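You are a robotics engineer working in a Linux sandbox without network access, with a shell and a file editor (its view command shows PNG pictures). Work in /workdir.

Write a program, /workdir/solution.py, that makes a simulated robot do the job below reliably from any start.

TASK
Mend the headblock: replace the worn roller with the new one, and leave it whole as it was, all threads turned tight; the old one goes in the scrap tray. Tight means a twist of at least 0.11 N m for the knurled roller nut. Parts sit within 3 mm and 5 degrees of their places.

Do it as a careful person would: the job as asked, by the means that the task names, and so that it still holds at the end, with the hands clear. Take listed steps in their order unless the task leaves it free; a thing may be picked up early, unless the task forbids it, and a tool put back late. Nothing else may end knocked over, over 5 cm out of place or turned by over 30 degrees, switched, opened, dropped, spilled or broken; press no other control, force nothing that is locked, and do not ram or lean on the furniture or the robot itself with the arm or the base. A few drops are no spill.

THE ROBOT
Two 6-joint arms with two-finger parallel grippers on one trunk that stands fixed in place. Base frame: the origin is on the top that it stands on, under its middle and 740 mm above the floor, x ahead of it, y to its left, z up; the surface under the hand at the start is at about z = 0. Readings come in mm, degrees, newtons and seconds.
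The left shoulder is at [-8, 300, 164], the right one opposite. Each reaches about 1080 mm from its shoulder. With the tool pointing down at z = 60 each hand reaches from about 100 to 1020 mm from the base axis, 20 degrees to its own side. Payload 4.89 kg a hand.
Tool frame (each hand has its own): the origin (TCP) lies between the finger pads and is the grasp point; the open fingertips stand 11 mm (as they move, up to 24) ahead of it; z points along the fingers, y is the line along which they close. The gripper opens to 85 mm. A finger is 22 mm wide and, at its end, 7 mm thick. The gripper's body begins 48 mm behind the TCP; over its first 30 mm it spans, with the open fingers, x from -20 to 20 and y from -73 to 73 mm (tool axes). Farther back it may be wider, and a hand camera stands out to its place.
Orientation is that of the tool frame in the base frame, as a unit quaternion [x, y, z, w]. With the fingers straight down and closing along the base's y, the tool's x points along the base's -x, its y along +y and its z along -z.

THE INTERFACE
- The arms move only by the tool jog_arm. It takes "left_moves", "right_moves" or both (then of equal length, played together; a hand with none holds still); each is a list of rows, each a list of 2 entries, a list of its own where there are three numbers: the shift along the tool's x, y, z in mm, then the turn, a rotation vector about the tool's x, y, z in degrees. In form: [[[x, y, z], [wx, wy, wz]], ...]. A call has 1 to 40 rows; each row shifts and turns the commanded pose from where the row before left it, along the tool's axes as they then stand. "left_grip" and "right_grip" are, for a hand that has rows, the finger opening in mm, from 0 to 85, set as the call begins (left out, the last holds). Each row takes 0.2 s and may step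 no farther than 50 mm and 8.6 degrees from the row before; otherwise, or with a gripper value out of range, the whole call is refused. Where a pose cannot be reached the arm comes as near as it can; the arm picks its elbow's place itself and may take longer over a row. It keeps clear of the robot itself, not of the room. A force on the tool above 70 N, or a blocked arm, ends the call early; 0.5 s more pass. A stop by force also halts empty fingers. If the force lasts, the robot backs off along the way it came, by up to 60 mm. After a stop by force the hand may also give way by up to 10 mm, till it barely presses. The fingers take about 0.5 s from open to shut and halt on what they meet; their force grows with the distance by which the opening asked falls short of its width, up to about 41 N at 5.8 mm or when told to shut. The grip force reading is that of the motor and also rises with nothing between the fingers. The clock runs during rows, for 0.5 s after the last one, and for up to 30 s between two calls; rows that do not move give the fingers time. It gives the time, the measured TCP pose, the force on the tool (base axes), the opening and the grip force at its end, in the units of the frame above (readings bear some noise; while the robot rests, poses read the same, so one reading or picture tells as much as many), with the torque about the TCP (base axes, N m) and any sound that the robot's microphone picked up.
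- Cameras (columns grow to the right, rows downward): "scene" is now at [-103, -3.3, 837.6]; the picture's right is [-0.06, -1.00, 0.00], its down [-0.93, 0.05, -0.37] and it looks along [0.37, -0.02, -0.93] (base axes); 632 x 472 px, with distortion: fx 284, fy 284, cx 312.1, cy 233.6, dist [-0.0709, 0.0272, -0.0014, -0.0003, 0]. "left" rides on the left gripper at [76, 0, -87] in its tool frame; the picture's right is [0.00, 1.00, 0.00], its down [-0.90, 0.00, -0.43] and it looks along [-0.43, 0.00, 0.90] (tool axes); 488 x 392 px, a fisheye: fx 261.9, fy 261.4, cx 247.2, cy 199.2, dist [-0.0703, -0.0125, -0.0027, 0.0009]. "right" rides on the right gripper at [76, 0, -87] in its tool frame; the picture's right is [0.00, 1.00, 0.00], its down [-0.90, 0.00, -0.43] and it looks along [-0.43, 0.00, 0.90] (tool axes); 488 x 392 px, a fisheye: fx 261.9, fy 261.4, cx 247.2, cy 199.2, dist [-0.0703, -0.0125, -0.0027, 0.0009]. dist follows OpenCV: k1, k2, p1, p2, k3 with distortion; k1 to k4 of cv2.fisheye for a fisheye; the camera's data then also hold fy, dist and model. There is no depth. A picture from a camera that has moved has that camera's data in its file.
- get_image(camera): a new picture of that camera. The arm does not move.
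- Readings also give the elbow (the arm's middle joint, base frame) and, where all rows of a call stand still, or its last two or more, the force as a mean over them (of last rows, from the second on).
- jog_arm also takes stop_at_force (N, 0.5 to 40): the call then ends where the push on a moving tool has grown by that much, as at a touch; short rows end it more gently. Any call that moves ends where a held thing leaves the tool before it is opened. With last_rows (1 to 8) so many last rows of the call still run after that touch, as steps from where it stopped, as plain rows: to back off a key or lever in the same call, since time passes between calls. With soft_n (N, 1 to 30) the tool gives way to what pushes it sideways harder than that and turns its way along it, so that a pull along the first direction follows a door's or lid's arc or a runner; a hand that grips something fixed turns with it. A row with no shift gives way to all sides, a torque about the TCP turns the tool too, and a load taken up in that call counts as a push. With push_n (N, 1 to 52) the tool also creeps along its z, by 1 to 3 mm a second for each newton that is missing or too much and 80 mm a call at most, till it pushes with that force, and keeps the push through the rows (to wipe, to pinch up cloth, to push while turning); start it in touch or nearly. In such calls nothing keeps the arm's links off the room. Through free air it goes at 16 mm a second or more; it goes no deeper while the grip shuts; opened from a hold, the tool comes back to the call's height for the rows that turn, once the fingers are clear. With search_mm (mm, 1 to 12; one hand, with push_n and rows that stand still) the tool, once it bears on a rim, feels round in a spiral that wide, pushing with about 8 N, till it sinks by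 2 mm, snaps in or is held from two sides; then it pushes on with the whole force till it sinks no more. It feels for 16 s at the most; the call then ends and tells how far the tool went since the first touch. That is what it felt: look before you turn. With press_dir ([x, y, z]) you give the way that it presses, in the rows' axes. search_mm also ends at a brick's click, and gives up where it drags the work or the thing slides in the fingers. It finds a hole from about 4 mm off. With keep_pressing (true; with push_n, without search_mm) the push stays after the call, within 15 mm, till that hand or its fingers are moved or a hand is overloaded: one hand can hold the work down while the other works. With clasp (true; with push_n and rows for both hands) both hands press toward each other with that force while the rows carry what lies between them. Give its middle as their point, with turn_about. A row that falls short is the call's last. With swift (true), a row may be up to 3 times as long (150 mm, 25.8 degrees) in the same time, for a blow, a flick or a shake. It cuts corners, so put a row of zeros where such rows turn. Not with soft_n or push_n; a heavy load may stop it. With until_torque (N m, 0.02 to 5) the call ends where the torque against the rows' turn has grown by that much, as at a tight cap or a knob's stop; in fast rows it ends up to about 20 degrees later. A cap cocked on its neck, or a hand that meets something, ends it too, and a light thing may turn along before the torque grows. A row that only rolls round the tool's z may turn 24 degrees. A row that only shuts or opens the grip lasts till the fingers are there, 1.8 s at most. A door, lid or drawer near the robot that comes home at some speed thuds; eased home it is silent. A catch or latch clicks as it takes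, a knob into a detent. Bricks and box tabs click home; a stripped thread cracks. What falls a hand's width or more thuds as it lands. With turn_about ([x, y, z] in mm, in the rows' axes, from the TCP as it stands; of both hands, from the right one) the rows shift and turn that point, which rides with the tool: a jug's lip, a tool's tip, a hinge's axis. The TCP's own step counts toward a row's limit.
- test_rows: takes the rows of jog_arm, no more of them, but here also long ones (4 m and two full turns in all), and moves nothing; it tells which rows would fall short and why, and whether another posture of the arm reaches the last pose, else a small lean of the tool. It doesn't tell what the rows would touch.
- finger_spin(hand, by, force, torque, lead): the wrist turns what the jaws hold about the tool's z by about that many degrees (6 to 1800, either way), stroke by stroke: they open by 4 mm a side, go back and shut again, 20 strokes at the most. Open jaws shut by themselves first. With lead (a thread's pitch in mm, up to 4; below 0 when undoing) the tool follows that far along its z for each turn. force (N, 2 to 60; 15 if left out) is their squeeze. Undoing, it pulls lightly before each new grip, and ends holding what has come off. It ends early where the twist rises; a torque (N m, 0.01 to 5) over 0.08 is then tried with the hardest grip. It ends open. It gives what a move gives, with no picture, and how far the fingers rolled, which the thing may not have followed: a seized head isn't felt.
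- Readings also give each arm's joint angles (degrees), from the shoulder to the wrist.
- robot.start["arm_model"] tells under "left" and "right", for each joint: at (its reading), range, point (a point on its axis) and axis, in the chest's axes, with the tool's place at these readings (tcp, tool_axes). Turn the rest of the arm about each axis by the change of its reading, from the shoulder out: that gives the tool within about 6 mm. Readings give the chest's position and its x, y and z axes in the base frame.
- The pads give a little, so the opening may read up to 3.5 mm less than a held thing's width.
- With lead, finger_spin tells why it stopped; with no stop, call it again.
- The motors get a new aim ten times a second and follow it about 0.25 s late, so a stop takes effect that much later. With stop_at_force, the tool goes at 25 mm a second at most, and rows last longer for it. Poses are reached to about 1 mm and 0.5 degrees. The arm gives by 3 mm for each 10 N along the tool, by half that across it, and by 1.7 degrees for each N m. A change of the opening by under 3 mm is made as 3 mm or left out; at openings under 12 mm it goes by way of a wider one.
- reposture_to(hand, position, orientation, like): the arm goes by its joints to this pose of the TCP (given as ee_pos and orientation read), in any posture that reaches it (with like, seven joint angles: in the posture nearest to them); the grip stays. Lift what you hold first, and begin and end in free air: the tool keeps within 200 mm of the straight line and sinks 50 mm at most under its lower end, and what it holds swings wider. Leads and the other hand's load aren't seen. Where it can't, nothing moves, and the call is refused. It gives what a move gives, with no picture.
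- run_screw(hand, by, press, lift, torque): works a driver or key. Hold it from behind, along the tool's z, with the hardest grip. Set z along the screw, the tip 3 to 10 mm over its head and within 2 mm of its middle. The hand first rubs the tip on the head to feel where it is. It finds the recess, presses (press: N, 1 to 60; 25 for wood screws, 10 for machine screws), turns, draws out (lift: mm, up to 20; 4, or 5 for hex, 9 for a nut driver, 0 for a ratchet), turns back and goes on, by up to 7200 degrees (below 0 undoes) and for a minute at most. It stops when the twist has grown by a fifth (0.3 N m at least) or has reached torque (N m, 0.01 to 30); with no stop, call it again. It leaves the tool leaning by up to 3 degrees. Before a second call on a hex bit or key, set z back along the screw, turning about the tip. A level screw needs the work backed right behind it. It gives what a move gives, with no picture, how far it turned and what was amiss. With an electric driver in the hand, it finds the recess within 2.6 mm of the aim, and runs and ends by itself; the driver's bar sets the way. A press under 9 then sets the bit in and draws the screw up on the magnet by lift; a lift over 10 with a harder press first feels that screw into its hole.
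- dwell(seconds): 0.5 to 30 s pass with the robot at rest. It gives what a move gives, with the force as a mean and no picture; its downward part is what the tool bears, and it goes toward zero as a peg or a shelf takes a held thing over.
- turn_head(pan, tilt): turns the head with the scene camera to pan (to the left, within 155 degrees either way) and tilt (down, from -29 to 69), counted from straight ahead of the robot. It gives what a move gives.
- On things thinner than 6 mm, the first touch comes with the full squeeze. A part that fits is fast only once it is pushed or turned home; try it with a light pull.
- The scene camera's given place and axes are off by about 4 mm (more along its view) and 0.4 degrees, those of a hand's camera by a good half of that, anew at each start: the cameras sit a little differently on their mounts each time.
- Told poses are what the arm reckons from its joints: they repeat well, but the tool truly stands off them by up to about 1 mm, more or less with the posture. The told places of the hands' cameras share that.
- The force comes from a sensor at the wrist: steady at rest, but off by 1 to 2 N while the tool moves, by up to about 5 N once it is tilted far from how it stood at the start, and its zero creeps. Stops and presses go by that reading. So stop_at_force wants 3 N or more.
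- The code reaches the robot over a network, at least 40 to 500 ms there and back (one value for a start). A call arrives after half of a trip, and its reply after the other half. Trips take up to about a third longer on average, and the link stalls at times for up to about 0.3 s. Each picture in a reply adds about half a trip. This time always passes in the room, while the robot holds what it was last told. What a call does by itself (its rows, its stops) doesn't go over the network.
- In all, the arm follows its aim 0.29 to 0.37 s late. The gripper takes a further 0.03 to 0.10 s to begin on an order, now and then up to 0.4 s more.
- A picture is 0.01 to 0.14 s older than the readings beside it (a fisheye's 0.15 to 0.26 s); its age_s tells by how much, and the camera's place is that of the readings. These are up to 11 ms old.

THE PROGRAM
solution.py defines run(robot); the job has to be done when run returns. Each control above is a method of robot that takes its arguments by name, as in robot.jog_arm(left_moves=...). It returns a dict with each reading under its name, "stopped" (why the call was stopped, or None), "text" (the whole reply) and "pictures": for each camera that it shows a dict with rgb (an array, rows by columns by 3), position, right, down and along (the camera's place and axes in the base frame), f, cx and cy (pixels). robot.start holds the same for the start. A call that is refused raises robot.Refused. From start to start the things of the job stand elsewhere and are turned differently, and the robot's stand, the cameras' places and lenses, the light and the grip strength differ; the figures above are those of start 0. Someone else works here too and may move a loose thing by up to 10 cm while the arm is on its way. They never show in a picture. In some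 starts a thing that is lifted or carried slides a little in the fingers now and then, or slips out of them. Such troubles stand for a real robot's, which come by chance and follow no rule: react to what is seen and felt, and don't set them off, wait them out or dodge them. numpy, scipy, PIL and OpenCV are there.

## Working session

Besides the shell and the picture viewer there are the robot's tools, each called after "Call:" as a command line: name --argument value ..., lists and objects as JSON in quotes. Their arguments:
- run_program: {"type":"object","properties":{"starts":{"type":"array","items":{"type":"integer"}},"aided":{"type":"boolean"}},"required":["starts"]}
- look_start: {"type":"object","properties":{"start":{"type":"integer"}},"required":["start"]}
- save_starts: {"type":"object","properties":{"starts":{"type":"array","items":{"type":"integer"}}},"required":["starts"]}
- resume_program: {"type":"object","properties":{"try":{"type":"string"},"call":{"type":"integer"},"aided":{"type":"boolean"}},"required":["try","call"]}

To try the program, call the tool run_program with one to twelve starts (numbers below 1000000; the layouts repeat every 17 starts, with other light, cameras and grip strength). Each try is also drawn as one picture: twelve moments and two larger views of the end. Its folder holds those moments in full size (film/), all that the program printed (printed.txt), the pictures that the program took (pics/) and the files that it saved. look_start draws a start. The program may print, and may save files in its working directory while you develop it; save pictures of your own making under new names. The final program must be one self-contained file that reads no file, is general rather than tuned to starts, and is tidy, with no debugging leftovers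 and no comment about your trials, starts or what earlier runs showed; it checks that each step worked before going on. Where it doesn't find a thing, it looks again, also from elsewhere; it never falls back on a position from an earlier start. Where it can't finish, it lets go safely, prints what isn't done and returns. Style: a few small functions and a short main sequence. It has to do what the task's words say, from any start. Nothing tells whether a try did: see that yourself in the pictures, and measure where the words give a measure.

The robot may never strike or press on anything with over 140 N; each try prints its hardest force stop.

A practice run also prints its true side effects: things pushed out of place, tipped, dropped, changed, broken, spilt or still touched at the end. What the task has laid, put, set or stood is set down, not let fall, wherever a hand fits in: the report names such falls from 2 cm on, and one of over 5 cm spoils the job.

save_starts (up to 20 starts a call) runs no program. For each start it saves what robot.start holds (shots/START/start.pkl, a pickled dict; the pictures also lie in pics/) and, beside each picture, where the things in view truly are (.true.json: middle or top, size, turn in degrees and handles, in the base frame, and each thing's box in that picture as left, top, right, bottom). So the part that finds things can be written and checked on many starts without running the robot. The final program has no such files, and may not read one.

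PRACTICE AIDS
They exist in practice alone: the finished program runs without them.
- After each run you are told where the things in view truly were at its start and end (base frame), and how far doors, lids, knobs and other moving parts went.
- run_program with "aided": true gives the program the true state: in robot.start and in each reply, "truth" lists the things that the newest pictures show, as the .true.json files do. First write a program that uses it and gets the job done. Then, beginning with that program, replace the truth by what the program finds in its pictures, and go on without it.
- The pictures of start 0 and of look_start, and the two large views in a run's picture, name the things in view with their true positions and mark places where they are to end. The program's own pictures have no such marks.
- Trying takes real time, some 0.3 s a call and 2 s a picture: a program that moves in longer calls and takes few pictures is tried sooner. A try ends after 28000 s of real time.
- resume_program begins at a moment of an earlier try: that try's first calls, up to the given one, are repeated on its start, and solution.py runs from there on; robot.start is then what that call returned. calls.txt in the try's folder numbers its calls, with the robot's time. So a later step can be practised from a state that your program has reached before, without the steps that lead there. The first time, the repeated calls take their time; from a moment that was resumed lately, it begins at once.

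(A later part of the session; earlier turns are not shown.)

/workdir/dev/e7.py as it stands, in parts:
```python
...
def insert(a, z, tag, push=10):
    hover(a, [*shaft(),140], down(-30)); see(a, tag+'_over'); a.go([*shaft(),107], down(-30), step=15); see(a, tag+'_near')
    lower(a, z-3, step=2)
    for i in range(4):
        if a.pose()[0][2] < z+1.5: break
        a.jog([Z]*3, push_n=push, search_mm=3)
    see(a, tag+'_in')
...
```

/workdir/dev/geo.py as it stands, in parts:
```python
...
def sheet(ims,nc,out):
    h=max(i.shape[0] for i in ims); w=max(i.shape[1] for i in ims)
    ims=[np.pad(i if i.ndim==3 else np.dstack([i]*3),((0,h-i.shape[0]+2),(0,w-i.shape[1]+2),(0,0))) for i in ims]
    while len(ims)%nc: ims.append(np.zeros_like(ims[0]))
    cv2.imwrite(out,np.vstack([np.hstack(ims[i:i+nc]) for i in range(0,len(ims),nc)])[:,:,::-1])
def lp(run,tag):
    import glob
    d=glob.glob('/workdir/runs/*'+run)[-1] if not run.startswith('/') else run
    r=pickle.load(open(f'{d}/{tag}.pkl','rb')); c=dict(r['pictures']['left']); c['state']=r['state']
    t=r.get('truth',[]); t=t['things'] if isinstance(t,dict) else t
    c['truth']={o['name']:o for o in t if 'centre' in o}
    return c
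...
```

View /workdir/v/m0.png

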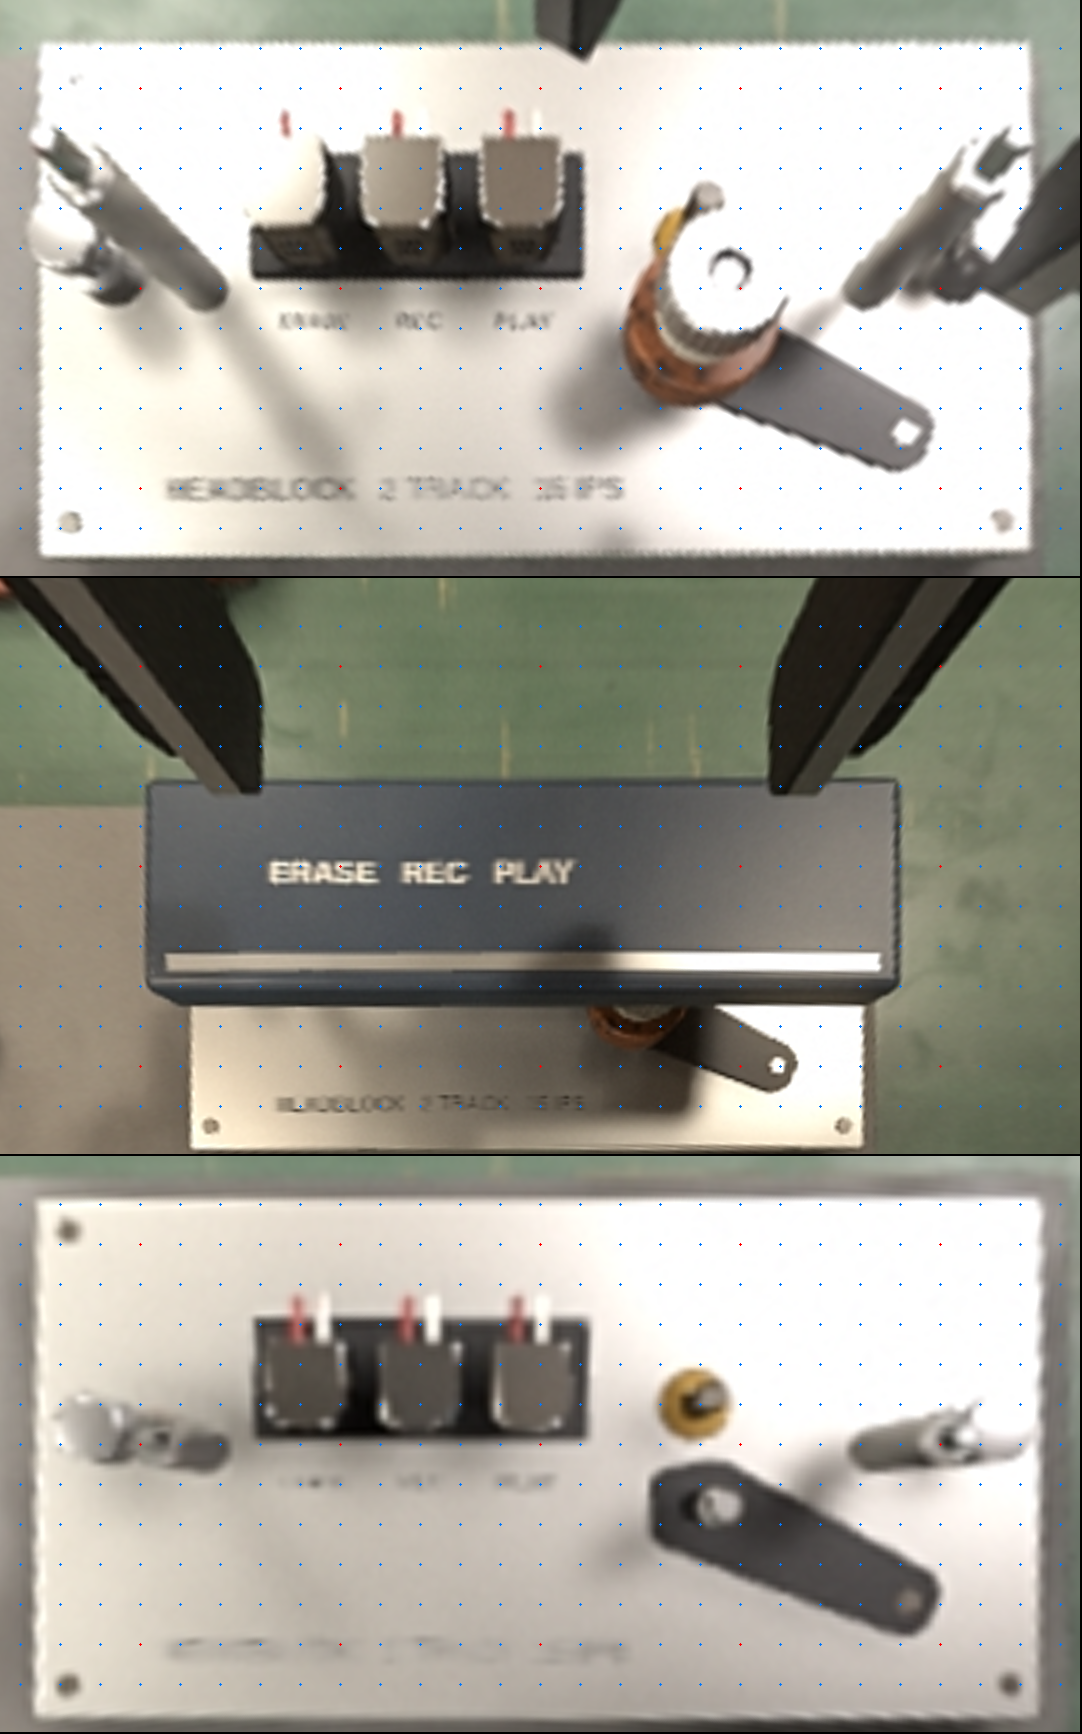

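```bash
cd /workdir; ls; ls dev runs; cat dev/base.py; cat dev/geo.py
```

```text
dev
pics
runs
shots
solution.py
start0
v
dev:
base.py
e1.py
e2.py
e3.py
e4.py
e5.py
e6.py
e7.py
geo.py
h5.py
mont.py

runs:
002_start15
003_start1
004_start1
005_start1
006_start1
007_start1
008_start17
008_start19
008_start20
008_start21
008_start22
008_start30
import numpy as np, cv2, pickle, json
from scipy.spatial.transform import Rotation as Rot

def pose(r, hand='left'):
    return np.array(r[hand+'_ee_pos'], float), Rot.from_quat(r[hand+'_orientation']).as_matrix()

def down(yaw=0.0, pitch=0.0):
    """tool down; yaw about base z; pitch: fingers lean away from the camera side (positive)"""
    R0 = np.array([[-1,0,0],[0,1,0],[0,0,-1]], float)
    return Rot.from_euler('z', yaw, degrees=True).as_matrix() @ Rot.from_euler('y', -pitch, degrees=True).as_matrix() @ R0

def rows_to(p0, R0, p1, R1, step=40.0, turn=8.0):
    rv = Rot.from_matrix(R0.T @ R1).as_rotvec(degrees=True)
    n = int(max(1, np.ceil(np.linalg.norm(p1-p0)/step), np.ceil(np.linalg.norm(rv)/turn)))
    rows = []; R = R0
    for i in range(n):
        rows.append([(R.T @ (p1-p0)/n).tolist(), (rv/n).tolist()])
        R = R @ Rot.from_rotvec(rv/n, degrees=True).as_matrix()
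    return rows

class Arm:
    def __init__(s, robot, hand='left'):
        s.robot, s.hand, s.r = robot, hand, robot.start
    def pose(s): return pose(s.r, s.hand)
    def jog(s, rows, grip=None, **kw):
        kw[s.hand+'_moves'] = rows
        if grip is not None: kw[s.hand+'_grip'] = grip
        s.r = s.robot.jog_arm(**kw); s.log('jog'); return s.r
    def log(s, tag):
        r, h = s.r, s.hand
        ex = [l[:110] for l in r['text'].split('\n') if not l.startswith(('left','right','time','chest','head pan'))]
        if ex or tag!='jog': print(tag, 't', r['time_s'], r[h+'_ee_pos'], 'F', r[h+'_force'], 'w', r[h+'_grip_width'], r[h+'_grip_force'], ex)
    def go(s, p, R=None, step=40.0, grip=None, **kw):
        p0, R0 = s.pose()
        rows = rows_to(p0, R0, np.array(p, float), R0 if R is None else R, step)
        for i in range(0, len(rows), 40):
            s.jog(rows[i:i+40], grip, **kw)
        return s.r
    def pic(s, name=None):
        r = s.robot.get_image(camera=s.hand)
        if name: pickle.dump(dict(r, state=s.r), open(name+'.pkl','wb'))
        return r
Z=[[0,0,0],[0,0,0]]
def park_right(robot, r):
    b = Arm(robot, 'right'); b.r = r
    p, R = b.pose()
    base = np.array([60.,-420.])
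    d = p[:2]-base; a0 = np.arctan2(d[1], d[0]); r0 = np.hypot(*d)
    a1, r1 = np.radians(62), 292.
    way = [np.r_[p[:2], 450.]]
    for s in np.linspace(0.2,1,5):
        a = a0+(a1-a0)*s; rr = r0+(r1-r0)*s
        way.append(np.r_[base+rr*np.array([np.cos(a), np.sin(a)]), 450+200*min(1,s*1.3)])
    rows = []
    for q in way:
        rows += rows_to(p, R, q, R, 45); p = q
    b.jog(rows)
    return b.r
import numpy as np, cv2, json, pickle
def load(f):
    c=json.load(open(f.replace('.png','.json'))); c={k:(np.array(v) if isinstance(v,list) else v) for k,v in c.items()}
    c['rgb']=cv2.imread(f)[:,:,::-1].copy(); return c
def proj(c,P):
    P=np.asarray(P,float); d=P-c['position']
    x,y,z=d@c['right'],d@c['down'],d@c['along']
    r=np.hypot(x,y)+1e-9; t=np.arctan2(r,z); k=c['dist']
    td=t*(1+k[0]*t**2+k[1]*t**4+k[2]*t**6+k[3]*t**8)
    return np.stack([c['cx']+c['f']*td*x/r, c['cy']+c['fy']*td*y/r],-1)
def ray(c,uv):
    uv=np.asarray(uv,float); x=(uv[...,0]-c['cx'])/c['f']; y=(uv[...,1]-c['cy'])/c['fy']
    td=np.hypot(x,y)+1e-12; t=td.copy(); k=c['dist']
    for _ in range(20): t=td/(1+k[0]*t**2+k[1]*t**4+k[2]*t**6+k[3]*t**8)
    s=np.sin(t)/td
    return (s*x)[...,None]*c['right']+(s*y)[...,None]*c['down']+np.cos(t)[...,None]*c['along']
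def ortho(c,x0,x1,y0,y1,z,res=0.25):
    """rows: x descending (far on top); cols: y descending (left on left)"""
    X,Y=np.meshgrid(np.arange(x1,x0,-res),np.arange(y1,y0,-res),indexing='ij')
    uv=proj(c,np.stack([X,Y,np.full_like(X,z)],-1)).astype(np.float32)
    return cv2.remap(c['rgb'],uv[...,0],uv[...,1],cv2.INTER_CUBIC)
def tri(obs):
    A=np.zeros((3,3)); b=np.zeros(3)
    for c,uv in obs:
        d=ray(c,np.array(uv,float)); M=np.eye(3)-np.outer(d,d); A+=M; b+=M@c['position']
    P=np.linalg.solve(A,b); return P,[np.round(proj(c,P)-uv,1).tolist() for c,uv in obs]
def zoom(c,u0,u1,v0,v1,s=5,grid=10):
    im=cv2.resize(c['rgb'][v0:v1,u0:u1],None,fx=s,fy=s,interpolation=cv2.INTER_CUBIC).copy()
    for u in range((u0//grid+1)*grid,u1,grid):
        x=int((u-u0+.5)*s); cv2.line(im,(x,0),(x,6),(255,0,0),1)
        if u%(2*grid)==0: cv2.putText(im,str(u),(x-12,18),0,0.4,(255,0,0),1)
        for v in range((v0//grid+1)*grid,v1,grid): cv2.circle(im,(x,int((v-v0+.5)*s)),1,(0,120,255),-1)
    for v in range((v0//grid+1)*grid,v1,grid):
        y=int((v-v0+.5)*s); cv2.line(im,(0,y),(6,y),(255,0,0),1)
        if v%(2*grid)==0: cv2.putText(im,str(v),(8,y+4),0,0.4,(255,0,0),1)
    return im
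def sheet(ims,nc,out):
    h=max(i.shape[0] for i in ims); w=max(i.shape[1] for i in ims)
    ims=[np.pad(i if i.ndim==3 else np.dstack([i]*3),((0,h-i.shape[0]+2),(0,w-i.shape[1]+2),(0,0))) for i in ims]
    while len(ims)%nc: ims.append(np.zeros_like(ims[0]))
    cv2.imwrite(out,np.vstack([np.hstack(ims[i:i+nc]) for i in range(0,len(ims),nc)])[:,:,::-1])
def lp(run,tag):
    import glob
    d=glob.glob('/workdir/runs/*'+run)[-1] if not run.startswith('/') else run
    r=pickle.load(open(f'{d}/{tag}.pkl','rb')); c=dict(r['pictures']['left']); c['state']=r['state']
    t=r.get('truth',[]); t=t['things'] if isinstance(t,dict) else t
    c['truth']={o['name']:o for o in t if 'centre' in o}
    return c
def around(c,P,h=60,s=3):
    u,v=proj(c,np.array(P,float)); 
    im=cv2.getRectSubPix(np.ascontiguousarray(c['rgb']),(2*h,2*h),(float(u),float(v)))
    return cv2.resize(im,None,fx=s,fy=s,interpolation=cv2.INTER_CUBIC)
```

```bash
cd /workdir; cat dev/e7.py; nproc; free -g; python3 -c "import cv2, scipy, numpy; print(cv2.__version__, scipy.__version__, numpy.__version__)"; python3 --version
```

```text
T = {}
def see(a, tag):
    r = a.pic(tag); t = r['truth']; t = t['things'] if isinstance(t, dict) else t
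    for o in t:
        if 'centre' in o:
            if o['name'] in T and o['name'] in ('headblock','scrap tray') and np.linalg.norm(np.subtract(o['centre'],T[o['name']]['centre']))>2: print('MOVED', tag, o)
            T[o['name']] = o
        elif 'top' in o: T['tray'] = o
def xy(n): return np.array(T[n]['centre'][:2])
def hover(a, p, R, grip=None):
    q, Q = a.pose(); rows = []
    for w, W in ((np.r_[q[:2], max(q[2],140)], Q), (np.r_[p[:2], max(p[2],140)], R), (np.array(p,float), R)):
        if np.linalg.norm(w-q) > 1 or Rot.from_matrix(Q.T@W).magnitude() > 0.02: rows += rows_to(q,Q,w,W); q, Q = w, W
    a.jog(rows+[Z], grip)
    if a.r['stopped']: raise RuntimeError('stopped')
def lower(a, z, f=6, step=2):
    q, Q = a.pose(); a.go([q[0],q[1],z], Q, step=step, stop_at_force=f)
def put(a, p, z, R, w):
    hover(a, [*p, z+10], R); lower(a, z-5, step=1.5); a.jog([Z], grip=w)
def take(a, where, z, R, w, tag):
    hover(a, [*where(), z+60], R, w); see(a, tag+'_pre'); p = where(); print(tag, p)
    a.go([*p, z+18], R, step=15); lower(a, z, step=3); a.jog([Z], grip=0); see(a, tag+'_grip')
    q,Q = a.pose(); a.go(q+[0,0,30], Q, step=5); a.go(q+[0,0,50], Q); a.log('lifted'); see(a, tag+'_held')
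def insert(a, z, tag, push=10):
    hover(a, [*shaft(),140], down(-30)); see(a, tag+'_over'); a.go([*shaft(),107], down(-30), step=15); see(a, tag+'_near')
    lower(a, z-3, step=2)
    for i in range(4):
        if a.pose()[0][2] < z+1.5: break
        a.jog([Z]*3, push_n=push, search_mm=3)
    see(a, tag+'_in')
def hbp(x, y):
    t = np.radians(T['headblock']['yaw']+90); return xy('headblock')+np.array([[np.cos(t),-np.sin(t)],[np.sin(t),np.cos(t)]])@[x,y]
def shaft(): return hbp(-12,-38)
def run(robot):
    a = Arm(robot)
    a.go([276,130,275], down(0))
    a.r = park_right(robot, a.r)
    see(a,'survey0'); a.go([276,-150,275], down(0)); a.jog([Z]); see(a,'survey1')
    hb = xy('headblock'); R = down(-30)
    for yaw in (90, 0, -90):
        a.go([*hbp(-2,0),160], down(yaw), grip=85); a.jog([Z]); see(a,'cal%d'%yaw)
    take(a, lambda: hbp(-2,0), 109, down(-90), 70, 'cover')
    pc = hb+[185,430]
    put(a, pc, 22, down(-90), 66)
    for yaw in (90, -90, -30):
        hover(a, [*shaft(),140], down(yaw), 60); see(a,'open%d'%yaw)
    hover(a, [*shaft(),110], R, 38); lower(a, 91, step=3)
    for i in range(5):
        a.r = robot.finger_spin(hand='left', by=-900, force=25, lead=-1.25); a.log('spin')
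        if a.r['left_grip_force'] > 5: break
    q,Q = a.pose(); a.go(q+[0,0,35], Q, step=5); see(a,'nut_held')
    pn = hb+[135,180]; ps = hb+[135,235]
    put(a, pn, 27, down(-90), 40)
    take(a, shaft, 79.5, R, 34, 'spacer'); put(a, ps, 25.5, down(-90), 36)
    take(a, shaft, 66, R, 42, 'worn')
    hover(a, [*T['tray']['top'][:2],140], down(-90)); see(a,'tray_pre')
    put(a, T['tray']['top'][:2], 47, down(-90), 42)
    hover(a, [*T['tray']['top'][:2],140], down(-90)); see(a,'tray_post')
    a.go([276,130,275], down(0), grip=85); a.jog([Z]); see(a,'survey2')
    a.go([276,-150,275], down(0)); a.jog([Z]); see(a,'survey3')
    for yaw in (180-1, 90, -90):
        hover(a, [*xy('new roller'),120], down(yaw if yaw<100 else 0), 70); see(a,'new%d'%(yaw if yaw<100 else 0))
    if T['new roller']['tilt'] > 5: return
    take(a, lambda: xy('new roller'), 15+27, down(-90), 48, 'new')
    insert(a, 65, 'new'); a.jog([Z], grip=42)
    hover(a, [*shaft(),140], R); see(a,'new_on')
    take(a, lambda: xy('roller spacer'), 25.5, down(-90), 36, 'spacer2')
    insert(a, 79.5, 'spacer2'); a.jog([Z], grip=34)
    hover(a, [*shaft(),140], R); see(a,'spacer_on')
    take(a, lambda: xy('knurled roller nut'), 27, down(-90), 40, 'nut2')
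    insert(a, 98, 'nut2', 6)
    for i in range(5):
        a.r = robot.finger_spin(hand='left', by=1080, force=25, lead=1.25, torque=0.16); a.log('spin')
        if a.r['stopped']: break
    hover(a, [*shaft(),140], R, 50); see(a,'nut_on'); print(T['knurled roller nut'])
    take(a, lambda: xy('head cover'), 22, down(-90), 68, 'cover2')
    hover(a, [*hbp(-2,0),140], down(-90)); see(a,'cover2_over'); a.go([*hbp(-2,0),122], down(-90), step=10); lower(a, 100, f=6, step=1)
    a.jog([Z]*5, push_n=30); a.log('push')
    a.jog([Z], grip=70)
    hover(a, [*hbp(-2,0),160], down(-90), 85); see(a,'final'); print(T['head cover'], T['headblock'])
2
               total        used        free      shared  buff/cache   available
Mem:               3           0           3           0           0           3
Swap:              0           0           0
4.12.0 1.16.1 2.3.5
Python 3.13.15
```

```bash
cd /workdir; cat > dev/show.py <<'E'
import sys; sys.path.insert(0,'/workdir/dev')
from geo import *
out, sc, nc, runs, tags = sys.argv[1], float(sys.argv[2]), int(sys.argv[3]), sys.argv[4].split(','), sys.argv[5].split(',')
ims=[]
for r in runs:
    for t in tags:
        try: c=lp(r,t)
        except Exception as e: continue
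        im=cv2.resize(c['rgb'],None,fx=sc,fy=sc,interpolation=cv2.INTER_AREA if sc<1 else cv2.INTER_CUBIC); cv2.putText(im,r[-7:]+' '+t,(4,12),0,0.45,(255,255,0),1); ims.append(im)
sheet(ims,nc,out)
E
python3 dev/show.py v/a.png 1 4 008_start19 survey0,survey1,cal90,cal0,cal-90,cover_grip,open90,open-30,nut_held,spacer_pre,worn_pre,tray_post; python3 - <<'E'
import sys; sys.path.insert(0,'/workdir/dev')
from geo import *
c=lp('008_start19','survey0')
for k,v in c.items():
    if k not in('rgb','state','truth'): print(k,v)
for k,v in c['truth'].items(): print(v)
print(c['state']['text'])
E
```

```text
position [199.9 129.2 361.8]
right [-2.3e-03  1.0e+00 -9.0e-04]
down [0.9026 0.0025 0.4306]
along [ 4.306e-01  2.000e-04 -9.026e-01]
f 261.9
cx 247.2
cy 199.2
fy 261.4
dist [-0.0703 -0.0125 -0.0027  0.0009]
model fisheye
age_s 0.257
{'name': 'new roller', 'centre': [274.0, 105.0, 23.0], 'size': [34.0, 34.0, 16.0], 'yaw': -98.0, 'tilt': 0, 'foot_top_z': [15.0, 31.0]}
{'name': 'head cover', 'centre': [213.0, -170.0, 95.0], 'size': [190.0, 54.0, 16.0], 'yaw': -90.0, 'tilt': 0, 'foot_top_z': [87.0, 103.0]}
{'name': 'worn roller', 'centre': [203.0, -208.0, 46.0], 'size': [34.0, 34.0, 16.0], 'yaw': -90.0, 'tilt': 0, 'foot_top_z': [38.0, 54.0]}
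{'name': 'scrap tray', 'centre': [158.0, 149.0, 28.0], 'size': [100.0, 80.0, 25.0], 'yaw': -76.0, 'tilt': 0, 'foot_top_z': [15.0, 40.0]}
{'name': 'headblock board', 'centre': [215.0, 0.0, 8.0], 'size': [620.0, 150.0, 15.0], 'yaw': -90.0, 'tilt': 0, 'foot_top_z': [0.0, 15.0]}
{'name': 'crew t-shirt', 'centre': [509.0, 40.0, 11.0], 'corners': [[396.0, 148.0, 2.0], [396.0, -61.0, 7.0], [615.0, -54.0, 11.0], [618.0, 138.0, 9.0]], 'top_z': 31.0, 'own_corners': [[389.0, 16.0, 11.0], [389.0, 83.0, 8.0], [480.0, 112.0, 9.0], [477.0, -33.0, 11.0]], 'lies_open': 0.26, 'neck': [385.0, 39.0, 7.0]}
{'name': 'headblock', 'centre': [215.0, -170.0, 56.0], 'size': [250.0, 130.0, 81.0], 'yaw': -90.0, 'tilt': 0, 'foot_top_z': [15.0, 96.0]}
time_s: 6.2
left_ee_pos: [276.5, 129.5, 275.4]
left_orientation: [-0.001, 1.0, 0.0, 0.0]
left_force: [-0.3, -0.3, -0.4]
left_torque: [0.04, -0.05, -0.01]
left_grip_width: 85.3
left_grip_force: 0.1
left_joint angles: [31.6, -21.1, 0.0, 117.4, 96.3, 90.0, 31.6]
left_elbow: [-74.0, 494.0, 561.1]
right_ee_pos: [197.6, -161.8, 650.1]
right_orientation: [0.0, 1.0, -0.001, 0.001]
right_force: [0.4, -0.3, -0.3]
right_torque: [0.04, 0.03, -0.01]
right_grip_width: 85.3
right_grip_force: 0.1
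right_joint angles: [34.8, -10.7, 0.0, 48.3, 37.6, 90.2, 34.8]
right_elbow: [-9.0, -459.2, 582.1]
right joints allow a turn about the tool's z of: [140.0, -210.0]
chest position: [0.2, -0.0, 164.1]
chest axes: [[1.0, 0.0, 0.0], [0.0, 1.0, 0.0], [0.0, 0.0, 1.0]]
head pan, tilt: [-6.4, 68.0]
```

View /workdir/v/a.png

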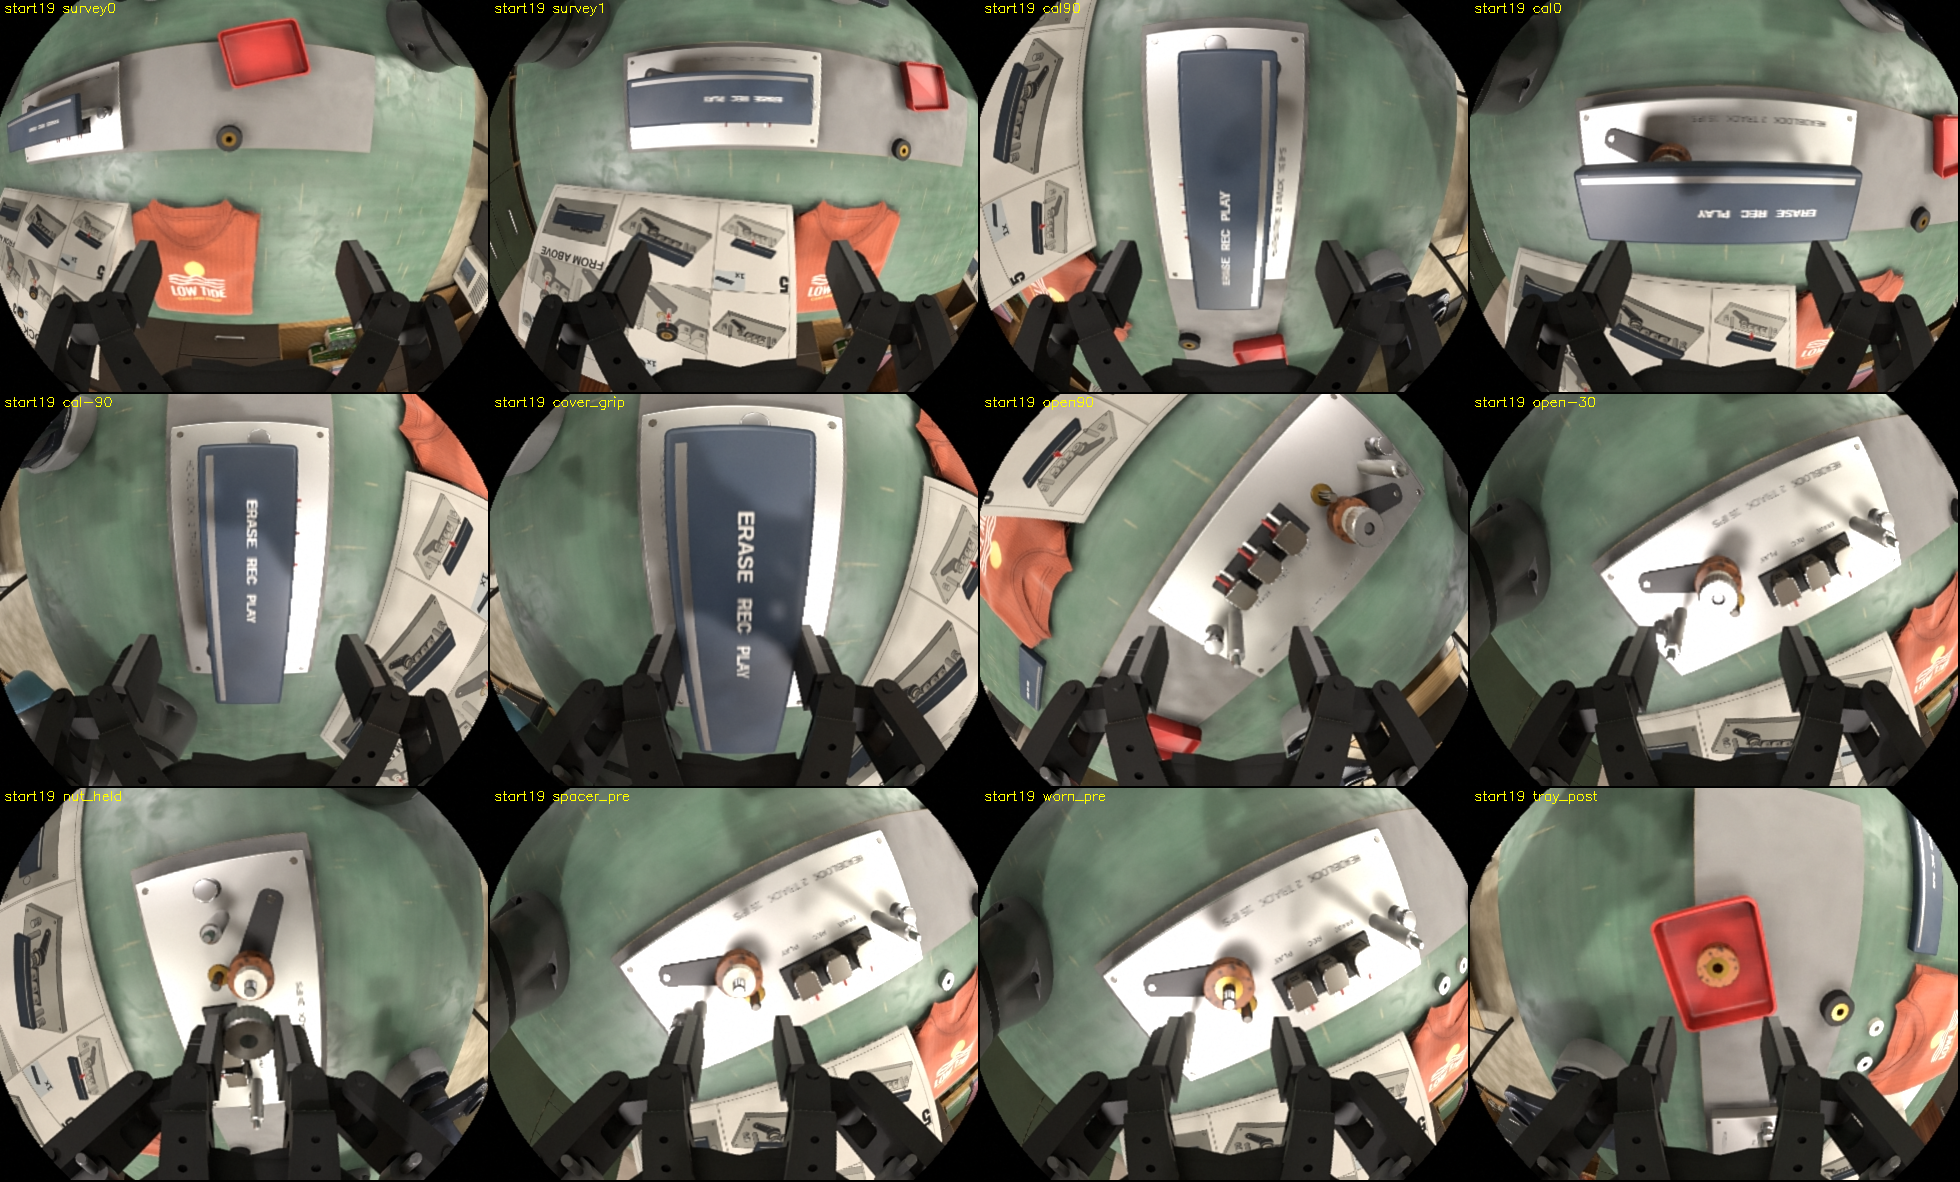

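```bash
cd /workdir; python3 dev/show.py v/a.png 1 4 008_start22 survey2,new-90,new_grip,new_held,new_over,new_near,spacer2_pre,spacer2_held,nut2_pre,nut2_over,cover2_pre,cover2_over; python3 dev/show.py v/b.png 1 4 008_start20,008_start30 survey2,new0,new90,new-90
```

```text
(no output)
```

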